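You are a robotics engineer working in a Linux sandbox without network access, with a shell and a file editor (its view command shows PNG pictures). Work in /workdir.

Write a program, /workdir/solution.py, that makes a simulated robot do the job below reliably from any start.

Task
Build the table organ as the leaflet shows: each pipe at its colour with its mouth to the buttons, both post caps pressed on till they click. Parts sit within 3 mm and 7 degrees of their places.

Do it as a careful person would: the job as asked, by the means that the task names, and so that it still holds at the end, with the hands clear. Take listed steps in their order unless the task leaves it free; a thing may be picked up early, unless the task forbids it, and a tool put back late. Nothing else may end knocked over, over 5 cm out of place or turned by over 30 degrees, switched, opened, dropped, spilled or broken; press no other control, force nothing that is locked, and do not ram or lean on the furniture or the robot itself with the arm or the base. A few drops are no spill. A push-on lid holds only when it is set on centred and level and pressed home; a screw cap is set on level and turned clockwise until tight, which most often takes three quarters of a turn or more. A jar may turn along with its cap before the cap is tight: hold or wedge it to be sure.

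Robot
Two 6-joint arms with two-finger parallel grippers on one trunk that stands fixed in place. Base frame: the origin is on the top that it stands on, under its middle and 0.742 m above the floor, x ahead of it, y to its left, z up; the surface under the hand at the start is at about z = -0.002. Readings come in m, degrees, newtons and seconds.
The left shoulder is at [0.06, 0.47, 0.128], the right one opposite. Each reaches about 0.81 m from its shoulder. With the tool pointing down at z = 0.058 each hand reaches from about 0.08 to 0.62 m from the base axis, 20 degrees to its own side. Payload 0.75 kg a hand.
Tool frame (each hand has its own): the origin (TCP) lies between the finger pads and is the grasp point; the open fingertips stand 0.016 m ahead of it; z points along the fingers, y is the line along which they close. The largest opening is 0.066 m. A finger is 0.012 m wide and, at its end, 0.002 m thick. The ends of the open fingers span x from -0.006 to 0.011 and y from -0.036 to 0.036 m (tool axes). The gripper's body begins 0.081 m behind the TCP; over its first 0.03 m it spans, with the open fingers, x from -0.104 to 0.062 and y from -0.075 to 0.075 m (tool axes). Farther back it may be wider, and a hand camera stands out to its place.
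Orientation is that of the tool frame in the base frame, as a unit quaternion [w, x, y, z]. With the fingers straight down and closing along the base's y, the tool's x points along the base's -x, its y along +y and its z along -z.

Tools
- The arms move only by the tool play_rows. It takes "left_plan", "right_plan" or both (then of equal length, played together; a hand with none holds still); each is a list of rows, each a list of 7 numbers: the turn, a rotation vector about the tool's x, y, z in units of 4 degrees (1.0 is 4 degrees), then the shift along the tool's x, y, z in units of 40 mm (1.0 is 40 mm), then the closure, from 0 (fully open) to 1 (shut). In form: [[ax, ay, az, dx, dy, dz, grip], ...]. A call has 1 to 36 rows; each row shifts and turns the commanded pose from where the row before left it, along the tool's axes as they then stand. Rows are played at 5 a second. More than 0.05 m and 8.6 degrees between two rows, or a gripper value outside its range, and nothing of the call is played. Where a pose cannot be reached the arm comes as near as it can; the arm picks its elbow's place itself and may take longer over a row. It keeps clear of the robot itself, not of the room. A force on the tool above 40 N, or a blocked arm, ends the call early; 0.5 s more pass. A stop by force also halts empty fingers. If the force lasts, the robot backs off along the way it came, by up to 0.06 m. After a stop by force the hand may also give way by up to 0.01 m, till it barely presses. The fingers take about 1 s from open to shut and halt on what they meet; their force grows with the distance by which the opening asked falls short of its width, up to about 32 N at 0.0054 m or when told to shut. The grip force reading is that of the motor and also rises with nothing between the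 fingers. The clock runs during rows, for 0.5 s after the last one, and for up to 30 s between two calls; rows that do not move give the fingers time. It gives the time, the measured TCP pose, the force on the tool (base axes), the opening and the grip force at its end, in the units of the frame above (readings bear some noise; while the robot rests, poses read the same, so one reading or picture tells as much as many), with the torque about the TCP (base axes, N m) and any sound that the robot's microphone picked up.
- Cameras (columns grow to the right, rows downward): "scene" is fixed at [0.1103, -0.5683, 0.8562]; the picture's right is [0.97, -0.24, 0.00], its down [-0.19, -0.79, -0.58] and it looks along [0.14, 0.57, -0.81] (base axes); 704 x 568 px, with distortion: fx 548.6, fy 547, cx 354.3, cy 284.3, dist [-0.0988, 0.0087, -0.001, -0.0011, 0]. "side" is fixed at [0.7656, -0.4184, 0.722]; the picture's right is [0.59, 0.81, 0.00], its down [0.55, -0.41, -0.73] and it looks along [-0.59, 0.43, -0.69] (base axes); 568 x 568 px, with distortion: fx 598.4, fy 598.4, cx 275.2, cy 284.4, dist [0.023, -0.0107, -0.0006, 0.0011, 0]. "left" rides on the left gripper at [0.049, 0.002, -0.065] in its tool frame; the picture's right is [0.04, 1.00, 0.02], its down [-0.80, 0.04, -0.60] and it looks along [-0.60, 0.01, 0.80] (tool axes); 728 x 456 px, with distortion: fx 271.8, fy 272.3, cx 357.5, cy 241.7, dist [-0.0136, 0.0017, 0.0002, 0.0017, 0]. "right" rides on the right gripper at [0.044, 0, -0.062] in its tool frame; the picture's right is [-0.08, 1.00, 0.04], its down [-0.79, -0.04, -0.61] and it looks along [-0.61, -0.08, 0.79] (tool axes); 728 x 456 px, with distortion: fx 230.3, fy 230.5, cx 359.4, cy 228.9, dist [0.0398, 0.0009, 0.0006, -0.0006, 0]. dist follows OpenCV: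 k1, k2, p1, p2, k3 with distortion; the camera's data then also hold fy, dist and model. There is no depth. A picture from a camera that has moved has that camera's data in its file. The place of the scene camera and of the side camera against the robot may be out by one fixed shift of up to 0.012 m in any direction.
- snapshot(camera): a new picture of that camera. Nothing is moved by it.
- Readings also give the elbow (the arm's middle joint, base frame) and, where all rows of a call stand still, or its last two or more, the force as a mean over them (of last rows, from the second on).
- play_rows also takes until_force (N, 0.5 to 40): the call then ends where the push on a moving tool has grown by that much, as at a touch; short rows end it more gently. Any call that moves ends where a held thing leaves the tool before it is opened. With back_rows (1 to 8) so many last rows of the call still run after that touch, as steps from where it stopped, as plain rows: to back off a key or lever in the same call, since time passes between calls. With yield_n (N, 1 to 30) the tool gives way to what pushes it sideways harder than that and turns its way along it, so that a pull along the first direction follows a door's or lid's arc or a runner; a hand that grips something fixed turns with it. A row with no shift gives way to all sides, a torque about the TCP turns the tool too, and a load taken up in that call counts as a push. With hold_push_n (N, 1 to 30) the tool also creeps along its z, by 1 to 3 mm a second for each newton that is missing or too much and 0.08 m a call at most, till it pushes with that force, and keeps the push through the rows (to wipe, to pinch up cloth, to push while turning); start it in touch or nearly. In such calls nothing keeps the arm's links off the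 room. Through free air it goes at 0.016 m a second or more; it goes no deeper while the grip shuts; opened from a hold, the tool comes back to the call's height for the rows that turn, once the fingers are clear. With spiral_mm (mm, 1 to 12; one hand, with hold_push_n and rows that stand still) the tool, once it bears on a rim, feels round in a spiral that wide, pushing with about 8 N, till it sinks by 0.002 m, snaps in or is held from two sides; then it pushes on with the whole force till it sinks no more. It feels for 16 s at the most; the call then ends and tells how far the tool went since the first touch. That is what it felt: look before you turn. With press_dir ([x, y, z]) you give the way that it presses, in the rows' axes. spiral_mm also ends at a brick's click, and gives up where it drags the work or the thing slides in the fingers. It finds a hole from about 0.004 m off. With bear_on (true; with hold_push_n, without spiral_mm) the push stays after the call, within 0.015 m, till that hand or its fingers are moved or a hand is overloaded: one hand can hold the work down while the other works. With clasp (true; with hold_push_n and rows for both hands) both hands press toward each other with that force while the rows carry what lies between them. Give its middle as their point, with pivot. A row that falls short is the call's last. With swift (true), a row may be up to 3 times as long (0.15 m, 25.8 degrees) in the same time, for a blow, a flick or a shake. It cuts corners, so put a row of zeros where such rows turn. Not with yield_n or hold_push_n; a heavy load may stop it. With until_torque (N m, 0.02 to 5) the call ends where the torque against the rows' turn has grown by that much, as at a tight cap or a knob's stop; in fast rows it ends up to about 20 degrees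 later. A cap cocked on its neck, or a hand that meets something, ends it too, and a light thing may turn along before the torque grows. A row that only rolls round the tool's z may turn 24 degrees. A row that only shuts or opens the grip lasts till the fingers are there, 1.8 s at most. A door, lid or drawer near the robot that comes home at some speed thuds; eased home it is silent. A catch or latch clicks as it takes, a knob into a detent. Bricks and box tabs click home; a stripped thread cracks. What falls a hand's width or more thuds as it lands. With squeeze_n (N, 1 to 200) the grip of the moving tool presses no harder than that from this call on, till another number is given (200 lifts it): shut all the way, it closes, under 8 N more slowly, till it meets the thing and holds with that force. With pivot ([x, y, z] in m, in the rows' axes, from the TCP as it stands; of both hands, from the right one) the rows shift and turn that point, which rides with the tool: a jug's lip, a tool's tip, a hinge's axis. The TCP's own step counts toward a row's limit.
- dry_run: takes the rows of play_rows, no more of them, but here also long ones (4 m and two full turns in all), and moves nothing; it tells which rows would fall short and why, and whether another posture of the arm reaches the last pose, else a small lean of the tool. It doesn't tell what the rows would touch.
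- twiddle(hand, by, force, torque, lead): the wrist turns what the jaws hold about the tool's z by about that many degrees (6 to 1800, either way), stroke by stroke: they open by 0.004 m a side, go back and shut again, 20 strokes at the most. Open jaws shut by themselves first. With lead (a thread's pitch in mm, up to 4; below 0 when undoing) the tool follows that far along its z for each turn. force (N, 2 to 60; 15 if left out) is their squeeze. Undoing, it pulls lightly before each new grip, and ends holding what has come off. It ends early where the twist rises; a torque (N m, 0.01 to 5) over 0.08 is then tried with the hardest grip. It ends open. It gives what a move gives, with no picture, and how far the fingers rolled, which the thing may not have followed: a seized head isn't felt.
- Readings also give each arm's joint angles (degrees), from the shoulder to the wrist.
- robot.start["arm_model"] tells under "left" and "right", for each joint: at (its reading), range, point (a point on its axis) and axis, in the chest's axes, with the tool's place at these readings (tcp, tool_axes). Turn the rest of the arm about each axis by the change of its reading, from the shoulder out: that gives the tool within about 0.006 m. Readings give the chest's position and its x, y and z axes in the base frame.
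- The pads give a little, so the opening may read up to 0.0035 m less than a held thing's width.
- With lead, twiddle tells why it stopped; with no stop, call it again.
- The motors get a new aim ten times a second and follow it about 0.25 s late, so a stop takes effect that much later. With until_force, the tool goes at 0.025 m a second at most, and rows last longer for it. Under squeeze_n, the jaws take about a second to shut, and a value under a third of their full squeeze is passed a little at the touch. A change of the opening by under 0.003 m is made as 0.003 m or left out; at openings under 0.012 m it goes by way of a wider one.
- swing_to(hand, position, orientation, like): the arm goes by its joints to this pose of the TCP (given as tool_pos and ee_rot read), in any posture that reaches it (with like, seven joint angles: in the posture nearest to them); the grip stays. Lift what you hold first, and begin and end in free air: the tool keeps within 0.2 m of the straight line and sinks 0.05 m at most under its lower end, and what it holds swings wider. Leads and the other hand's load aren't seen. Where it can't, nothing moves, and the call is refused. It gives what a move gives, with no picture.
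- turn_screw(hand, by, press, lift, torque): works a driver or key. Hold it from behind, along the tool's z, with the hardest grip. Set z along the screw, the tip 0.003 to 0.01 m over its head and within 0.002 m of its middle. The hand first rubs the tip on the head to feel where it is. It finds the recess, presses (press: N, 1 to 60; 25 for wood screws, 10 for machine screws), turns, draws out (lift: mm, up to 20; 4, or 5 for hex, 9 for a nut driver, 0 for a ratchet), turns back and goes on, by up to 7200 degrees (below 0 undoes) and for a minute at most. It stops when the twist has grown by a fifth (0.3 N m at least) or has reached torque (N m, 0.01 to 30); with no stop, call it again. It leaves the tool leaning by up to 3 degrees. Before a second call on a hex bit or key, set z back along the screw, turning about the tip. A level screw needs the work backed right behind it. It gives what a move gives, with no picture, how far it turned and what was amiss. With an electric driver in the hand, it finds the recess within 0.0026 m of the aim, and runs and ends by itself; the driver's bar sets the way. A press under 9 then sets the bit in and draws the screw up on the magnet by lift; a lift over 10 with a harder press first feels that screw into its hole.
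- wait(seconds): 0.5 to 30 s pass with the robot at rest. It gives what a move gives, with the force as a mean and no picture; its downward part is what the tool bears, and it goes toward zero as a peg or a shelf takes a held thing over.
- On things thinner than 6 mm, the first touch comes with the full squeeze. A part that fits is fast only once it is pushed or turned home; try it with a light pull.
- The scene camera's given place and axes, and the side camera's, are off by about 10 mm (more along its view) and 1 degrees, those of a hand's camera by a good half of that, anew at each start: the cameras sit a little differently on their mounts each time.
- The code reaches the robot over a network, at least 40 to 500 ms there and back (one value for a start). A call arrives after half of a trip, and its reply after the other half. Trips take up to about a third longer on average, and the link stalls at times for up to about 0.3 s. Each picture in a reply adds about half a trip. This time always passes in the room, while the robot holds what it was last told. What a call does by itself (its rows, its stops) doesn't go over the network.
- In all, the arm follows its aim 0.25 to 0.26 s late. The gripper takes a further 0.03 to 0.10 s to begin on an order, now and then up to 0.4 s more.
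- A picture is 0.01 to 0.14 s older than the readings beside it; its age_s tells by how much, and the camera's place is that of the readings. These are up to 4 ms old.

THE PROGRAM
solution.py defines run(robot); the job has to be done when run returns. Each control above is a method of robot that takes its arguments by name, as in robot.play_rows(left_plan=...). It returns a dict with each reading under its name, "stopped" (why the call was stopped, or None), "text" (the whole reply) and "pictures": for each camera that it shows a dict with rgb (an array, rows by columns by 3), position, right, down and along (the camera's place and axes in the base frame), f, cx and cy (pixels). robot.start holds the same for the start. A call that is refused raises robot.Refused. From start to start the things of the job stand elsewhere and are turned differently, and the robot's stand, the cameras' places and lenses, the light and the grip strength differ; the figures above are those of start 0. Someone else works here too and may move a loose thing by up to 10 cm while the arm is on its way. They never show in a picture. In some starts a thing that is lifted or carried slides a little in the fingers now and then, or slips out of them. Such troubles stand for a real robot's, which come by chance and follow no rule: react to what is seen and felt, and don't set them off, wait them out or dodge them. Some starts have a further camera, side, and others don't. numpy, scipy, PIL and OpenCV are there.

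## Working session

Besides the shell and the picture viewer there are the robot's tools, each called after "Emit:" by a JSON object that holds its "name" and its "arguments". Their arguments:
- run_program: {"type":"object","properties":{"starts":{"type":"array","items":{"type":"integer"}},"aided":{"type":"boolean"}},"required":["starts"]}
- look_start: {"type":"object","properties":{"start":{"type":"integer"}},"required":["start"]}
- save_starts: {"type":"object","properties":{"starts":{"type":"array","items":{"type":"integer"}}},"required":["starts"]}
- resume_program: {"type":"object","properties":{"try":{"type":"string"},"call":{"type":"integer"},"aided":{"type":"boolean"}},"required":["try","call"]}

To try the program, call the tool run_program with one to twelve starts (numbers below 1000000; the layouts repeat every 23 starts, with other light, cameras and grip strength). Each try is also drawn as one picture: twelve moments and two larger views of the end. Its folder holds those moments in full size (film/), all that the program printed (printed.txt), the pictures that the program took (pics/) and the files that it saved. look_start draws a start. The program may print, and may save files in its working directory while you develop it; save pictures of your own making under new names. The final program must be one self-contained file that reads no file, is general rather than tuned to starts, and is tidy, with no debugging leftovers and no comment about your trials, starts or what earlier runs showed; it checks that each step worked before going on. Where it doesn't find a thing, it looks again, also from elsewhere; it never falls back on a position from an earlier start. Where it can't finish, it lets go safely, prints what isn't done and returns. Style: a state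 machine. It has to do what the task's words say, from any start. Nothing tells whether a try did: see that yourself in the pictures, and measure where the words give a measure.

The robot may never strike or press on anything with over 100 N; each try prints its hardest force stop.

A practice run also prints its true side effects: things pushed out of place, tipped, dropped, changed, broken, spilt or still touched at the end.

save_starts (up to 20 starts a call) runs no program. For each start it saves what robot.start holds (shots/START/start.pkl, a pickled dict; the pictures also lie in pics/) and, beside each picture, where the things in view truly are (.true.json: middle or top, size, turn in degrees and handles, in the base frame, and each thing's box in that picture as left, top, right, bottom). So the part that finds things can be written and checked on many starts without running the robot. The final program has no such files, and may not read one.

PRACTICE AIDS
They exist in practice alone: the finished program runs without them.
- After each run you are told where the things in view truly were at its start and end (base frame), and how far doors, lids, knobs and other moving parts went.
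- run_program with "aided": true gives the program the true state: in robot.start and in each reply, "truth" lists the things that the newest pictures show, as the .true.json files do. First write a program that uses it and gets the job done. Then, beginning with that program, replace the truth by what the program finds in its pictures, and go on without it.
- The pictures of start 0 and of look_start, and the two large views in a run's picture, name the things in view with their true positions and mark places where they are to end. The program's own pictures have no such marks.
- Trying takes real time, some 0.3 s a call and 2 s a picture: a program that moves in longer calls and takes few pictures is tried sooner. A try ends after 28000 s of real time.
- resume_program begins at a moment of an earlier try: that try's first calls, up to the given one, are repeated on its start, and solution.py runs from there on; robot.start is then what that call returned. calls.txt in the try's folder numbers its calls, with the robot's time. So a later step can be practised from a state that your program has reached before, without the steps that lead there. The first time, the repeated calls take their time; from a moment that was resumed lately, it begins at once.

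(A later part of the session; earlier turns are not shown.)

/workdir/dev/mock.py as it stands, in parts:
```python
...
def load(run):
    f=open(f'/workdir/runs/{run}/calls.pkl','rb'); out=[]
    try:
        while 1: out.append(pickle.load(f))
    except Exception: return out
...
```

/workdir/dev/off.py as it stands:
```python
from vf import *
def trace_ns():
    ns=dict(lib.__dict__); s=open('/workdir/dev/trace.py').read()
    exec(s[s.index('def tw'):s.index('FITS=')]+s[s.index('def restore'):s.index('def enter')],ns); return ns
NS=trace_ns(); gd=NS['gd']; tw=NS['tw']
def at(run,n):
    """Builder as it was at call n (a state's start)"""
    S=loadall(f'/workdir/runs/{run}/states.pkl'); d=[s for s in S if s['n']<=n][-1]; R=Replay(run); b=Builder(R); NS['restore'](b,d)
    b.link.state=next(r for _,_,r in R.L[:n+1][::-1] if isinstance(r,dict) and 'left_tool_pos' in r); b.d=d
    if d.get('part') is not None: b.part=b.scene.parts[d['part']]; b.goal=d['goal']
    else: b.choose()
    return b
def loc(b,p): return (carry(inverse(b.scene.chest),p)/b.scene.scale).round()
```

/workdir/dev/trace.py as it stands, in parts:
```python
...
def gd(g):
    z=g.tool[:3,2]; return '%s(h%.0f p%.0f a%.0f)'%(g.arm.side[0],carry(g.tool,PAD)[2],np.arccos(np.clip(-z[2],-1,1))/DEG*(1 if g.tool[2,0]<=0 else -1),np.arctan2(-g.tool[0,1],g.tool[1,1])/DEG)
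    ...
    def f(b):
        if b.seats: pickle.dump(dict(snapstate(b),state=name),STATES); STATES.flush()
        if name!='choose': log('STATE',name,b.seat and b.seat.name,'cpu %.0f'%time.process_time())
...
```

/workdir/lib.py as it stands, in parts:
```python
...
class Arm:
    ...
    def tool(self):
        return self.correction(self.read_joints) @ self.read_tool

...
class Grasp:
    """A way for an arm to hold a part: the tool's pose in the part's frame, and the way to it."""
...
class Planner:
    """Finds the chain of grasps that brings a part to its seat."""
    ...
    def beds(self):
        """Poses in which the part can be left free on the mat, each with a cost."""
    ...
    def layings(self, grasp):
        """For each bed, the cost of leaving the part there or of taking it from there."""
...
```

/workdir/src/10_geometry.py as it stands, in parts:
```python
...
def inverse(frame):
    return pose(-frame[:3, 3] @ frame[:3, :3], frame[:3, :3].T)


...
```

```bash
cd /workdir; ./lg 018_start3 510 648 "travel|  line|TEXT|STOPPED|  sight|measure|STATE plan|grip" | cut -c1-150; echo;  ./lg 018_start2 612 800 "travel|  line|TEXT|STOPPED|  sight|measure|STATE plan|grip|feel" | cut -c1-150; ./lg 018_start4 331 345 "  line|TEXT|STOPPED|  sight|measure|STATE plan|grip|feel"; cat src/40_paths.py
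```

```text
511 p161 STATE pick white pipe cpu 218
511 p161 mouth True [0.5 0. -0.0 -0.4] [0.5 0. -0.0 -0.4]
511 p161 chain l(h86 p-30 a90) meeting r(h53 p65 a90)
515 p162 confirm True [-1.9 0.3 -0.7] [-0.0 1.1 2.5] [30.9 208.8 -45.2]
520 p163 chain l(h87 p-29 a90) meeting r(h53 p65 a90)
520 p163 STATE hand_over white pipe cpu 220
533 p166 chain r(h54 p59 a90)
533 p166 STATE present white pipe cpu 220
546 p170 mouth False [0.5 -14.2 -0.0 -0.4] [0.5 -14.2 -0.0 -4.0]
547 p171 chain r(h53 p63 a90)
547 p171 STATE present white pipe cpu 221
559 p175 mouth False [0.5 -26.2 -0.0 -4.0] [0.5 -26.2 -0.0 -7.7]
560 p176 chain r(h53 p63 a90)
560 p176 STATE present white pipe cpu 222
572 p180 mouth False [0.5 -38.1 -0.0 -7.7] [0.5 -38.1 -0.0 -11.5]
573 p181 chain r(h53 p63 a90)
573 p181 STATE present white pipe cpu 223
585 p185 mouth False [0.5 -50.0 -0.0 -11.5] [0.5 -50.0 -0.0 -15.2]
586 p186 chain r(h53 p63 a90)
586 p186 STATE present white pipe cpu 224
598 p190 mouth False [0.5 -61.9 -0.0 -15.2] [0.5 -61.9 -0.0 -19.0]
599 p191 chain r(h53 p63 a90)
599 p191 STATE present white pipe cpu 224
611 p195 mouth False [0.5 -73.8 -0.0 -19.0] [0.5 -73.8 -0.0 -22.7]
612 p196 chain r(h53 p63 a91)
612 p196 STATE present white pipe cpu 225
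624 p200 mouth False [0.5 -85.7 -0.0 -22.7] [0.5 -85.7 -0.0 -26.4]
625 p201 chain r(h53 p63 a91) resting r(h86 p-45 a-90)
625 p201 STATE lay_down white pipe cpu 226
631 p201 STATE pick white pipe cpu 226
631 p201 mouth True [0.5 -91.7 -0.0 -26.4] [0.5 -91.7 -0.0 -26.4]
631 p201 chain r(h86 p65 a90)
634 p202 confirm True [1.4 1.5 -1.2] [0.5 0.3 1.0] [-118.0 -185.5 -35.8]
639 p203 chain r(h86 p66 a90)
639 p203 STATE present white pipe cpu 227
645 p205 mouth True [0.5 -91.7 -0.0 -26.4] [3.6 -91.7 -0.0 -26.4]
648 p206 STATE lower white pipe cpu 228

612 p183 STATE pick white pipe cpu 235
612 p183 mouth True [0.7 0. 0. -0.1] [0.7 0. 0. -0.1]
612 p183 chain l(h86 p30 a-90) meeting r(h53 p65 a90)
616 p184 confirm True [1.0 2.0 -0.6] [1.2 -0.3 -3.4] [33.0 266.0 -45.1]
621 p185 chain l(h86 p29 a-90) meeting r(h53 p65 a90)
621 p185 STATE hand_over white pipe cpu 236
633 p188 chain r(h54 p63 a90)
633 p188 STATE present white pipe cpu 236
647 p192 mouth False [0.7 -7.6 0. -5.5] [0.7 -7.6 0. -10.2]
648 p193 chain r(h54 p64 a91)
648 p193 STATE present white pipe cpu 237
660 p197 mouth False [0.7 -16.8 0. -10.2] [0.7 -16.8 0. -16.6]
661 p198 chain r(h54 p65 a91)
661 p198 STATE present white pipe cpu 238
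673 p202 mouth False [0.7 -27.4 0. -16.6] [0.7 -27.4 0. -23.0]
674 p203 chain r(h54 p65 a91)
674 p203 STATE present white pipe cpu 239
686 p207 mouth False [0.7 -38.7 0. -23.0] [0.7 -38.7 0. -29.5]
687 p208 chain r(h54 p65 a91)
687 p208 STATE present white pipe cpu 240
699 p212 mouth False [0.7 -49.9 0. -29.5] [0.7 -49.9 0. -35.9]
700 p213 chain r(h54 p65 a91)
700 p213 STATE present white pipe cpu 241
712 p217 mouth False [0.7 -61.0 0. -35.9] [0.7 -61.0 0. -42.1]
713 p218 chain r(h54 p65 a91)
713 p218 STATE present white pipe cpu 242
725 p222 mouth False [0.7 -72.3 0. -42.1] [0.7 -72.3 0. -48.6]
726 p223 chain r(h54 p65 a91)
726 p223 STATE present white pipe cpu 243
738 p227 mouth False [0.7 -82.6 0. -48.6] [0.7 -82.6 0. -54.7]
742 p228 STATE lower white pipe cpu 245
773 p238 SETBACK lower the white pipe did not go in
773 p238 STATE recover white pipe cpu 246
776 p239 chain r(h54 p64 a90) resting r(h86 p-45 a-90)
776 p239 STATE lay_down white pipe cpu 247
784 p239 STATE pick white pipe cpu 247
784 p239 mouth True [0.7 -88.2 0. -54.7] [0.7 -88.2 0. -54.7]
784 p239 chain r(h86 p-65 a-90)
787 p240 confirm True [2.5 0.2 -8.5] [0.5 0.5 -1.0] [-154.3 52.9 -34.2]
792 p241 chain r(h87 p-65 a-90)
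792 p241 STATE present white pipe cpu 248
799 p243 mouth True [0.7 -90.6 0. -54.7] [3.9 -90.6 0. -54.7]
333 p100 STATE pick orange pipe cpu 209
335 p100 travel l 4 [-28. -30. 114. -4. 83. 17.] err [-1.4 -1.1 1.1]
335 p100 mouth False [0. -0.4 -0.0 -0.1] [0. -0.4 -0.0 -0.1]
335 p100 chain r(h122 p45 a90)
335 p100 SETBACK pick no free way for the right arm
335 p100 STATE recover orange pipe cpu 224
339 p100 travel r 3 [22. 25. 63. 8. 96. -113.] err [0.1 -0.1 0.3]
341 p101 confirm True [-5.6 3.3 -0.6] [-0.3 0.6 0.6] [32.3 -264. -47.6]
341 p101 STATE pick orange pipe cpu 224
343 p101 travel r 2 [24. 41. 45. 7. 108. -155.] err [0.3 -0.7 0.9]
344 p102 mouth True [0. -0.4 -0.0 -0.1] [0.4 -0.4 -0.0 -0.1]
344 p102 chain r(h122 p45 a90)
# ---------------------------------------------------------------- paths and viewpoints

LEVERS = np.array([450, 450, 350, 150, 200, 110])


def span(a, b):
    """About how far the arm's parts go between two postures."""
    return norm((a - b) * LEVERS)


def find_route(arm, goal, obstacles, cargo, margin, rng):
    """Corners of a joint path that keeps the margin, save where its ends themselves do not."""
    start, opening = arm.joints, arm.opening
    ends = [(q, arm.gap(q, opening, obstacles, cargo) - 1.5) for q in (start, goal)]

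    def free(q):
        needed = min(margin, *(gap + 0.12 * span(q, end) for end, gap in ends))
        return arm.gap(q, opening, obstacles, cargo) >= needed

    def clear(a, b):
        count = int(span(a, b) / 14) + 2
        order = sorted(range(1, count), key=lambda n: -(n & -n))
        return all(free(a + (b - a) * n / count) for n in order)

    def shortened(corners):
        for n in range(len(corners) - 1, 1, -1):
            if clear(corners[0], corners[n]):
                return corners[:1] + shortened(corners[n:])
        return corners[:1] + shortened(corners[1:]) if corners else []

    if clear(start, goal):
        return [start, goal]
    trees = [[start]], [[goal]]
    for attempt in range(500):
        side = attempt % 2
        if attempt < 60:
            way = unit(Z + attempt / 60 * rng.normal(size=3)) * rng.uniform(40, 170)
            q = arm.solve(pose(way) @ arm.forward(ends[side][0]))
        else:
            q = start + (goal - start) * rng.uniform(-0.1, 1.1, 6)
            q += rng.normal((0, -15, 0, 0, 0, 0), 10 + attempt / 25) * DEG
        if q is None:
            continue
        q = np.clip(q, JOINT_LOW, JOINT_HIGH)
        if not free(q):
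            continue
        branches = [next((branch for branch in sorted(tree, key=lambda b: span(b[-1], q))[:3]
                          if clear(branch[-1], q)), None) for tree in trees]
        if all(branches):
            return shortened(branches[0] + [q] + branches[1][::-1])
        for tree, branch in zip(trees, branches):
            if branch:
                tree.append(branch + [q])
    return None


def viewpoints(arm, target, direction, distance, squint=19 * DEG):
    """Postures in which the hand's camera sees a target, past the fingers, from a direction."""
    toward = spin_z(np.arctan2(direction[1], direction[0])) @ spin_y(np.pi + np.arccos(direction[2]))
    for roll in np.arange(0, 360, 30) * DEG:
        axes = toward @ spin_z(roll) @ spin_y(squint)
        q = arm.reach(pose(target + distance * direction - axes @ arm.mount[:3, 3], axes), 2 * DEG)
        if q is not None:
            yield q


def hand_down(place, azimuth=0.0, pitch=0.0):
    """A tool pose whose fingers point down, and by the pitch toward the azimuth."""
    return pose(place, spin_z(azimuth) @ spin_y(np.pi - pitch))
```

```bash
cd /workdir; cat > tmp/t44.py <<'E'
from vf import *
D=pickle.load(open('/workdir/tmp/conf.pkl','rb'))
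for s in (0,1,2,3,4,5,6,7,10,15):
    print(s,*[k+' '+' '.join('%d'%(100*d['sup']) for d in D if d['s']==s and d['kind']==k and d['sup']>.53) for k in ('cap','pipe','button')],sep=' | ')
E
./py tmp/t44.py; cat dev/sv.py; cat tmp/t20.py
```

```text
0 | cap 66 77 60 79 | pipe 73 76 77 74 77 73 77 77 56 71 | button 80 78 70 75 53 55 59
1 | cap 82 59 63 68 | pipe 72 74 67 71 69 83 80 83 75 74 74 | button 83 83 74 72 76 78 78 74 75 80
2 | cap 78 61 63 70 | pipe 75 71 67 82 72 76 79 72 80 | button 74 78 78 85 81 84 83 79 72
3 | cap 63 79 | pipe 68 68 70 68 70 58 76 63 71 | button 84 74 69 84 77 73 77 73 74 83 75
4 | cap 68 67 80 | pipe 79 69 57 71 74 67 74 82 71 74 81 73 76 | button 75 81 84 86 53 85 80 76 63 77
5 | cap 78 67 72 | pipe 71 73 77 68 69 66 78 72 | button 84 81 78 79 78 77 76 73 66 64 76 58 61 80
6 | cap 59 79 76 84 | pipe 72 72 70 72 77 72 80 73 67 | button 81 73 75 78 81 77 75 77
7 | cap 75 69 68 | pipe 71 75 64 71 79 81 64 81 67 84 | button 79 71 70 69 65 74 68 78 85 84 83
10 | cap 73 56 62 67 67 66 72 | pipe 70 70 80 64 74 71 79 67 75 | button 84 79 81 72 71 73 74 75 76 84
15 | cap 72 77 | pipe 72 72 75 66 71 77 80 63 80 71 | button 75 81 79 75 66 77 72 77 80 78 80 85
# survey test: sv.py kinds runs...
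from off import *
ims=[];lab=[]
for run in sys.argv[2:]:
    r=openrun(run); sc=r.c.scene; rng=np.random.default_rng(0); T=truthparts(r) if r.truth else []; sc.furnish()
    V=[r.view(p) for p in range(r.S[0]['pics']+1,r.S[1]['pics']+1)]; print(run,len(V))
    cs=lib.coloured_share; bf=lib.best_fit; L=[]
    def bf2(part,g,vs,S,rng):
        f=bf(part,g,vs,S,rng)
        if f[1]: L.append(type('F',(),dict(support=f[1],views=vs,screens=S,col=cs(part,f[0],vs,S))))
        return f
    lib.best_fit=bf2; out=''
    for p in sorted(sc.parts,key=lambda p:p.kind=='cap'):
        L.clear(); t=time.time()
        if p.kind not in sys.argv[1]: p.place=r.S[1]['parts'][sc.parts.index(p)][0]; continue
        p.place=detect(sc,p,V,p.kind!='cap',(),rng)
        e=min([norm(q.middle-p.middle) for q in T if q.name==p.name],default=-1) if p.place is not None else None
        out+=' NO(%s)'%p.kind+' '.join('%.2f/%.2f'%(f.support,f.col) for f in L if f.col>.1) if e is None else ' %d:%.2f/%.2f/%d'%(e,L[-1].support,L[-1].col,len(L[-1].views))
        if e is not None and (e>13 or e<0): ims.append(draw(L[-1].views[0],[(p.shape,p.place,L[-1].screens)],30,150)); lab.append(run[9:]+' %d %d'%tuple(loc(r.c,p.middle)[:2]))
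    print(out)
    for q in T:
        if q.kind in sys.argv[1] and min(norm(q.middle-p.middle) for p in sc.parts if p.place is not None)>13:
            S=Obstacles(sc.solids()); vs=nearest_views(V,carry(q.pose,q.badge)[None],S); print('  missed',loc(r.c,q.middle),[v.p for v in vs],[round(float(cs(q,q.pose,[v],S)),2) for v in vs])
            for v in vs[:2]: ims.append(draw(v,[(q.shape,q.pose,S)],30,150)); lab.append('MISS')
    lib.best_fit=bf
mont(ims,'tmp/m.png',9,None,lab)
from off import *
for n in map(int,sys.argv[1:]):
    r=Run(f'011_start{n}'); sc=r.c.scene; sc.furnish(); seats=kit_seats(sc,list(PIPES)); sc.parts=truthparts(r); sc.surveyed=True; print(n,sc.chest[:3,3]); rng=np.random.default_rng(n)
    for s in (1,-1):
        p=kit_parts(sc.scale)[9]; p.place=pose(sc.at(-190,s*320,-35.4),spin_z(rng.uniform(0,7))@spin_y(np.pi/2)); sc.parts.append(p)
    for seat in seats:
        L=[p for p in sc.parts if not p.seat and p.kind==seat.kind and (p.kind!='pipe' or p.name==seat.name)]
        if not L: continue
        side=np.sign(carry(inverse(sc.chest),seat.frame[:3,3])[1]); p=min(L,key=lambda p:norm(p.middle-sc.at(-120,side*300,0))); t=time.time()
        for p.slack in SLACKS:
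          P=Planner(sc,p,seat)
          try:
            c=P.chain()
            if len(c)>1 and p.round or p.slack<20 or len(c)>2 or time.time()-t>3: print('  ',seat.name,p.slack,loc(r.c,p.middle),*[(ch.__name__+' ' if ch else '')+gd(g) for g,ch in c],'t%.1f'%(time.time()-t))
            break
          except Setback as e: print('  ',seat.name,p.slack,loc(r.c,p.middle),p.middle,e,time.time()-t)
        p.place=seat.frame; p.seat=seat
```

```bash
cd /workdir; time ./py dev/sv.py button,cap 018_start{0,1,2,3,4,5,6,7,8,10,15} | cut -c1-260
```

```text
018_start0 22
 4:0.72/0.91/3 1:0.76/0.81/3 3:0.76/0.94/3 1:0.80/0.67/3 82:0.73/0.73/3 1:0.83/0.66/3 2:0.78/0.64/3 1:0.77/0.92/3 -1:0.68/0.73/3 -1:0.66/0.59/3
018_start1 10
 2:0.80/0.99/3 3:0.74/0.99/3 3:0.83/0.99/3 3:0.80/0.99/3 1:0.74/0.96/3 2:0.77/0.95/3 79:0.71/0.96/2 3:0.77/0.96/2 -1:0.66/0.99/2 -1:0.72/0.91/2
018_start2 10
 3:0.71/0.99/3 9:0.75/0.96/3 1:0.73/0.88/3 13:0.80/0.95/3 125:0.76/0.99/2 6:0.79/0.94/2 9:0.81/0.65/3 3:0.62/0.76/3 -1:0.75/0.93/3 -1:0.66/0.77/1
  missed [ -18. -237.  -27.] [29, 30] [0.14, 0.17]
018_start3 22
 5:0.81/0.94/3 5:0.79/0.95/3 5:0.78/0.98/3 4:0.72/0.91/3 8:0.65/0.57/3 7:0.73/0.89/3 7:0.70/0.63/3 127:0.78/0.30/3 -1:0.68/0.97/3 -1:0.74/0.83/3
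018_start4 10
 2:0.75/0.94/3 0:0.79/0.84/3 1:0.76/0.93/3 0:0.60/0.87/3 1:0.79/0.90/3 101:0.49/0.91/2 2:0.80/0.42/2 4:0.71/0.49/2 -1:0.81/0.99/2 -1:0.73/0.67/2
018_start5 22
 2:0.77/0.95/3 2:0.75/0.91/3 3:0.80/0.88/3 3:0.82/0.98/3 4:0.81/0.84/3 170:0.72/0.92/3 2:0.80/0.89/3 2:0.79/0.88/3 -1:0.76/0.97/3 -1:0.76/0.85/3
018_start6 10
 3:0.82/0.98/3 4:0.77/0.89/2 3:0.77/0.86/2 3:0.80/0.78/2 3:0.78/0.62/3 191:0.53/0.77/3 241:0.47/0.92/1 3:0.74/0.59/3 -1:0.70/0.80/3 -1:0.66/0.74/1
  missed [ -27. -181.  -26.] [27] [0.68]
018_start7 10
 40:0.82/0.97/3 3:0.76/0.86/3 3:0.71/0.98/3 3:0.74/0.89/3 4:0.58/0.98/2 4:0.80/0.84/3 2:0.75/0.65/3 2:0.74/0.44/3 -1:0.69/0.94/3 -1:0.55/0.75/2
018_start8 10
 64:0.82/0.96/3 2:0.67/0.90/3 3:0.84/0.94/3 1:0.81/0.98/2 1:0.66/0.77/3 4:0.82/0.99/2 5:0.70/0.76/3 5:0.71/0.85/2 -1:0.68/0.67/3 -1:0.68/0.98/1
018_start10 10
 5:0.84/0.98/3 4:0.81/0.88/3 4:0.73/0.92/3 4:0.80/0.98/3 129:0.72/0.94/3 7:0.79/0.99/2 3:0.71/0.41/3 4:0.77/0.32/3 -1:0.54/0.87/3 -1:0.71/0.75/3
018_start15 10
 4:0.81/0.90/3 6:0.78/0.99/3 47:0.77/0.98/3 3:0.69/0.96/3 4:0.74/0.98/3 5:0.75/0.93/3 4:0.77/0.96/3 4:0.84/0.79/3 -1:0.64/0.79/3 -1:0.58/0.86/3
real	0m55.021s
user	0m52.886s
sys	0m1.978s
```

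View /workdir/tmp/m.png

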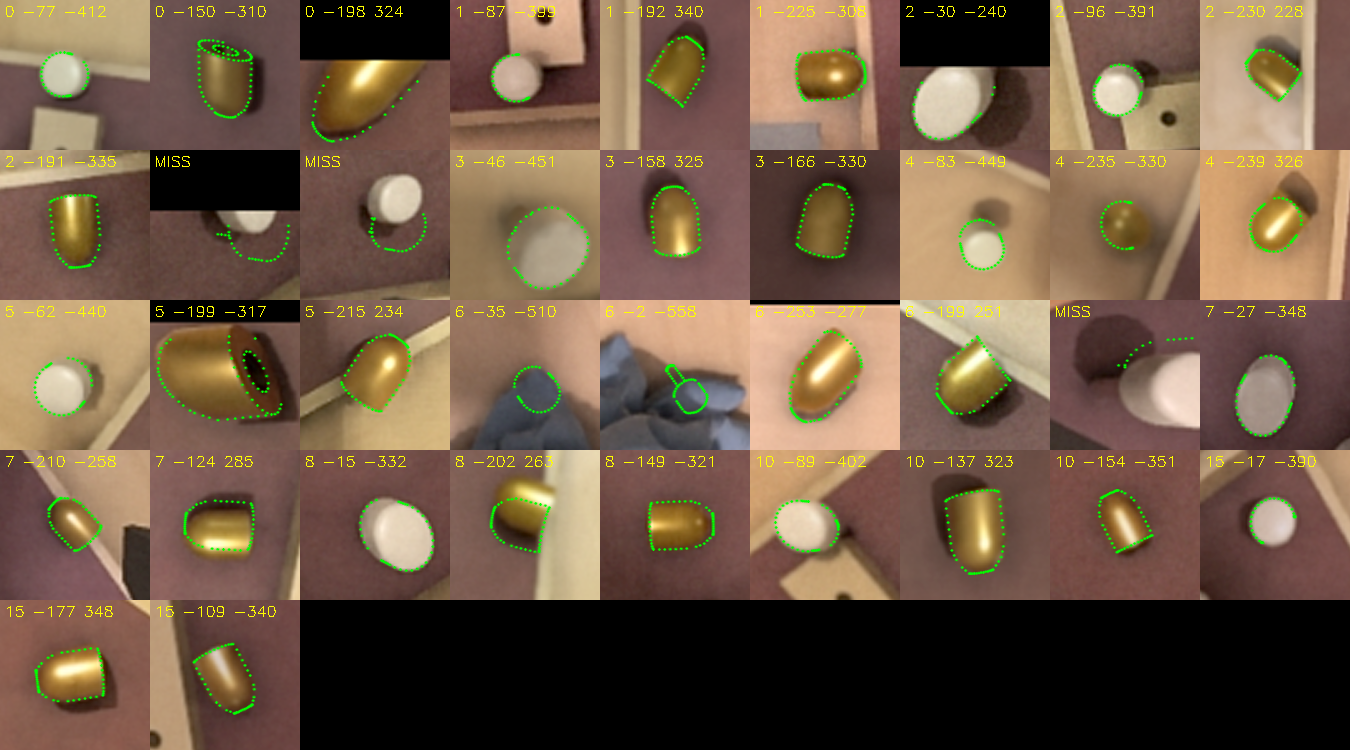

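```bash
cd /workdir; tail -12 runs/018_start8/log.txt | cut -c1-150; cat > tmp/t45.py <<'E'
from off import *
b=at('018_start8',9999); part=b.part; held=Grasp(part.carrier,part,inverse(part.place)); print(gd(held),held.tool.round(2))
P=Planner(b.scene,part,b.seat); print(len(P.beds),np.isfinite(P.layings(held)).sum())
print([np.round((f@held.tool)[2,1:3],2).tolist() for f,c in P.beds[:13]])
E
./py tmp/t45.py; sed -n 1,127p src/10_geometry.py
```

```text
 400  817.5 p119 measure own [ 0.64  1.59 -6.16  8.41  4.47 60.19] d [0.43 0.21 0.16] doubt 1.42
 401  817.5 p120   sight dark rack l 120 0.79 111 [ 0.69 -2.33 -5.12  0.94 -0.06  0.5 ]
 401  817.5 p120   sight brass cap l 120 0.54 39 [ 1.56  0.48 -1.34 -0.05 -4.86 -0.79]
 401  817.5 p120 measure l [-1.39  0.78 -7.1   8.57  5.04 60.24] d [0.71 0.52 0.05] doubt 0.35
 401  817.5 p120 SETBACK lower the brass cap has shifted in the fingers
 401  817.5 p120 STATE recover right cap cpu 203
 403  823.2 p120   line r 35 err(tool) [ 2.51 -1.46 -0.28  0.15  0.38 -0.01]
 403  823.2 p120 STATE put_aside right cap cpu 203
 403  823.2 p120 STATE finish right cap cpu 203
 405  827.6 p120   travel l 2 [-28. -30. 114.  -4.  83.  17.] err [-0.08  2.11  0.88]
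 407  833.7 p120   travel r 3 [ 28. -30. 114.   4.  83. -17.] err [-0.   -1.01 -1.68]
 407  833.7 p120 cpu 202.73
r(h3 p91 a-30) [[  0.01   0.5    0.87 -19.9 ]
 [ -0.01   0.87  -0.5    7.46]
 [ -1.    -0.01   0.02   5.04]
 [  0.     0.     0.     1.  ]]
120 0
[[-0.01, 0.02], [-0.5, -0.87], [0.87, -0.5], [0.5, 0.87], [-0.87, 0.5], [-0.01, 0.02], [-0.5, -0.87], [0.87, -0.5], [0.5, 0.87], [-0.87, 0.5], [-0.01, 0.02], [-0.5, -0.87], [0.87, -0.5]]
"""Builds the table organ in the leaflet's order: rack, post caps, pipes, buttons.

The arms first calibrate themselves on the holes of the wind chest. Each part is then
found by the hand cameras, picked up, handed over where that is needed, measured in the
fingers, set in its seat and checked. Lengths are in mm, angles in radians.
"""
import heapq
import itertools
from contextlib import suppress
from functools import cached_property, lru_cache

import cv2
import numpy as np
from scipy.optimize import least_squares, linear_sum_assignment
from scipy.spatial import ConvexHull

DEG = np.pi / 180
X, Y, Z = np.eye(3)


class Setback(Exception):
    """A step did not work out."""


class NoWay(Setback):
    """No motion was found for a step, so nothing has moved."""


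# ---------------------------------------------------------------- poses and solids

def norm(v):
    return np.sqrt(np.square(v).sum(-1))


def unit(v):
    return v / np.maximum(norm(v), 1e-9)[..., None]


def heading(azimuth, elevation=0.0):
    flat = np.cos(elevation)
    return np.array([flat * np.cos(azimuth), flat * np.sin(azimuth), np.sin(elevation)])


def pose(place=(0, 0, 0), axes=np.eye(3)):
    result = np.eye(4)
    result[:3, :3], result[:3, 3] = axes, place
    return result


def turn(vector):
    return pose(axes=cv2.Rodrigues(np.array(vector, float))[0])


def turn_of(frame):
    return cv2.Rodrigues(frame[:3, :3].copy())[0].ravel()


def inverse(frame):
    return pose(-frame[:3, 3] @ frame[:3, :3], frame[:3, :3].T)


def carry(frame, points):
    return np.asarray(points, float) @ frame[:3, :3].T + frame[:3, 3]


def about(point, vector):
    return pose(point) @ turn(vector) @ pose(-point)


def twist(vector):
    return pose(vector[:3]) @ turn(vector[3:])


def twist_of(frame):
    return np.r_[frame[:3, 3], turn_of(frame)]


def leeway(shift, degrees):
    """The six spreads of a twist."""
    return np.r_[shift * np.ones(3), degrees * np.full(3, DEG)]


def aligned(frame, target):
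    """A frame at the target's place, turned by the least that gives it the target's z axis."""
    axis = np.cross(frame[:3, 2], target[:3, 2])
    swing = turn(unit(axis) * np.arctan2(norm(axis), frame[:3, 2] @ target[:3, 2]))
    return pose(target[:3, 3], (swing @ frame)[:3, :3])


def levelled(frame, upright):
    """A round thing's frame, spun about its z axis to lie square to the floor or to an upright frame."""
    axis = frame[:3, 2]
    if axis[2] > 0.9:
        return aligned(upright, frame)
    return pose(frame[:3, 3], spin_z(np.arctan2(axis[1], axis[0])) @ spin_y(np.arccos(max(axis[2], -1))))


def between(first, last, share):
    """The pose that lies a share of the straight way from first to last."""
    step = inverse(first) @ last
    return first @ pose(share * step[:3, 3]) @ turn(share * turn_of(step))


def taper(z0, x0, y0, z1, x1, y1):
    """A solid, as its eight corners, between two rectangles that are level in z."""
    return np.array([(x, y, z) for z, xs, ys in ((z0, x0, y0), (z1, x1, y1))
                     for y in ys for x in xs], float)


def box(xs, ys, zs):
    return taper(zs[0], xs, ys, zs[1], xs, ys)


def column(half, zs):
    return box((-half, half), (-half, half), zs)


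def skin(solid, spacing):
    """Points spread over the faces of a solid."""
    corners = solid.reshape(2, 2, 2, 3)
    steps = [np.linspace(0, 1, int(norm(np.diff(corners, axis=n)).max() / spacing) + 2) for n in range(3)]
    grid = np.einsum("ai,bj,ck,abcx->ijkx", *[np.array([1 - s, s]) for s in steps], corners)
    outside = np.ones(grid.shape[:3], bool)
    outside[1:-1, 1:-1, 1:-1] = False
    return grid[outside]
```

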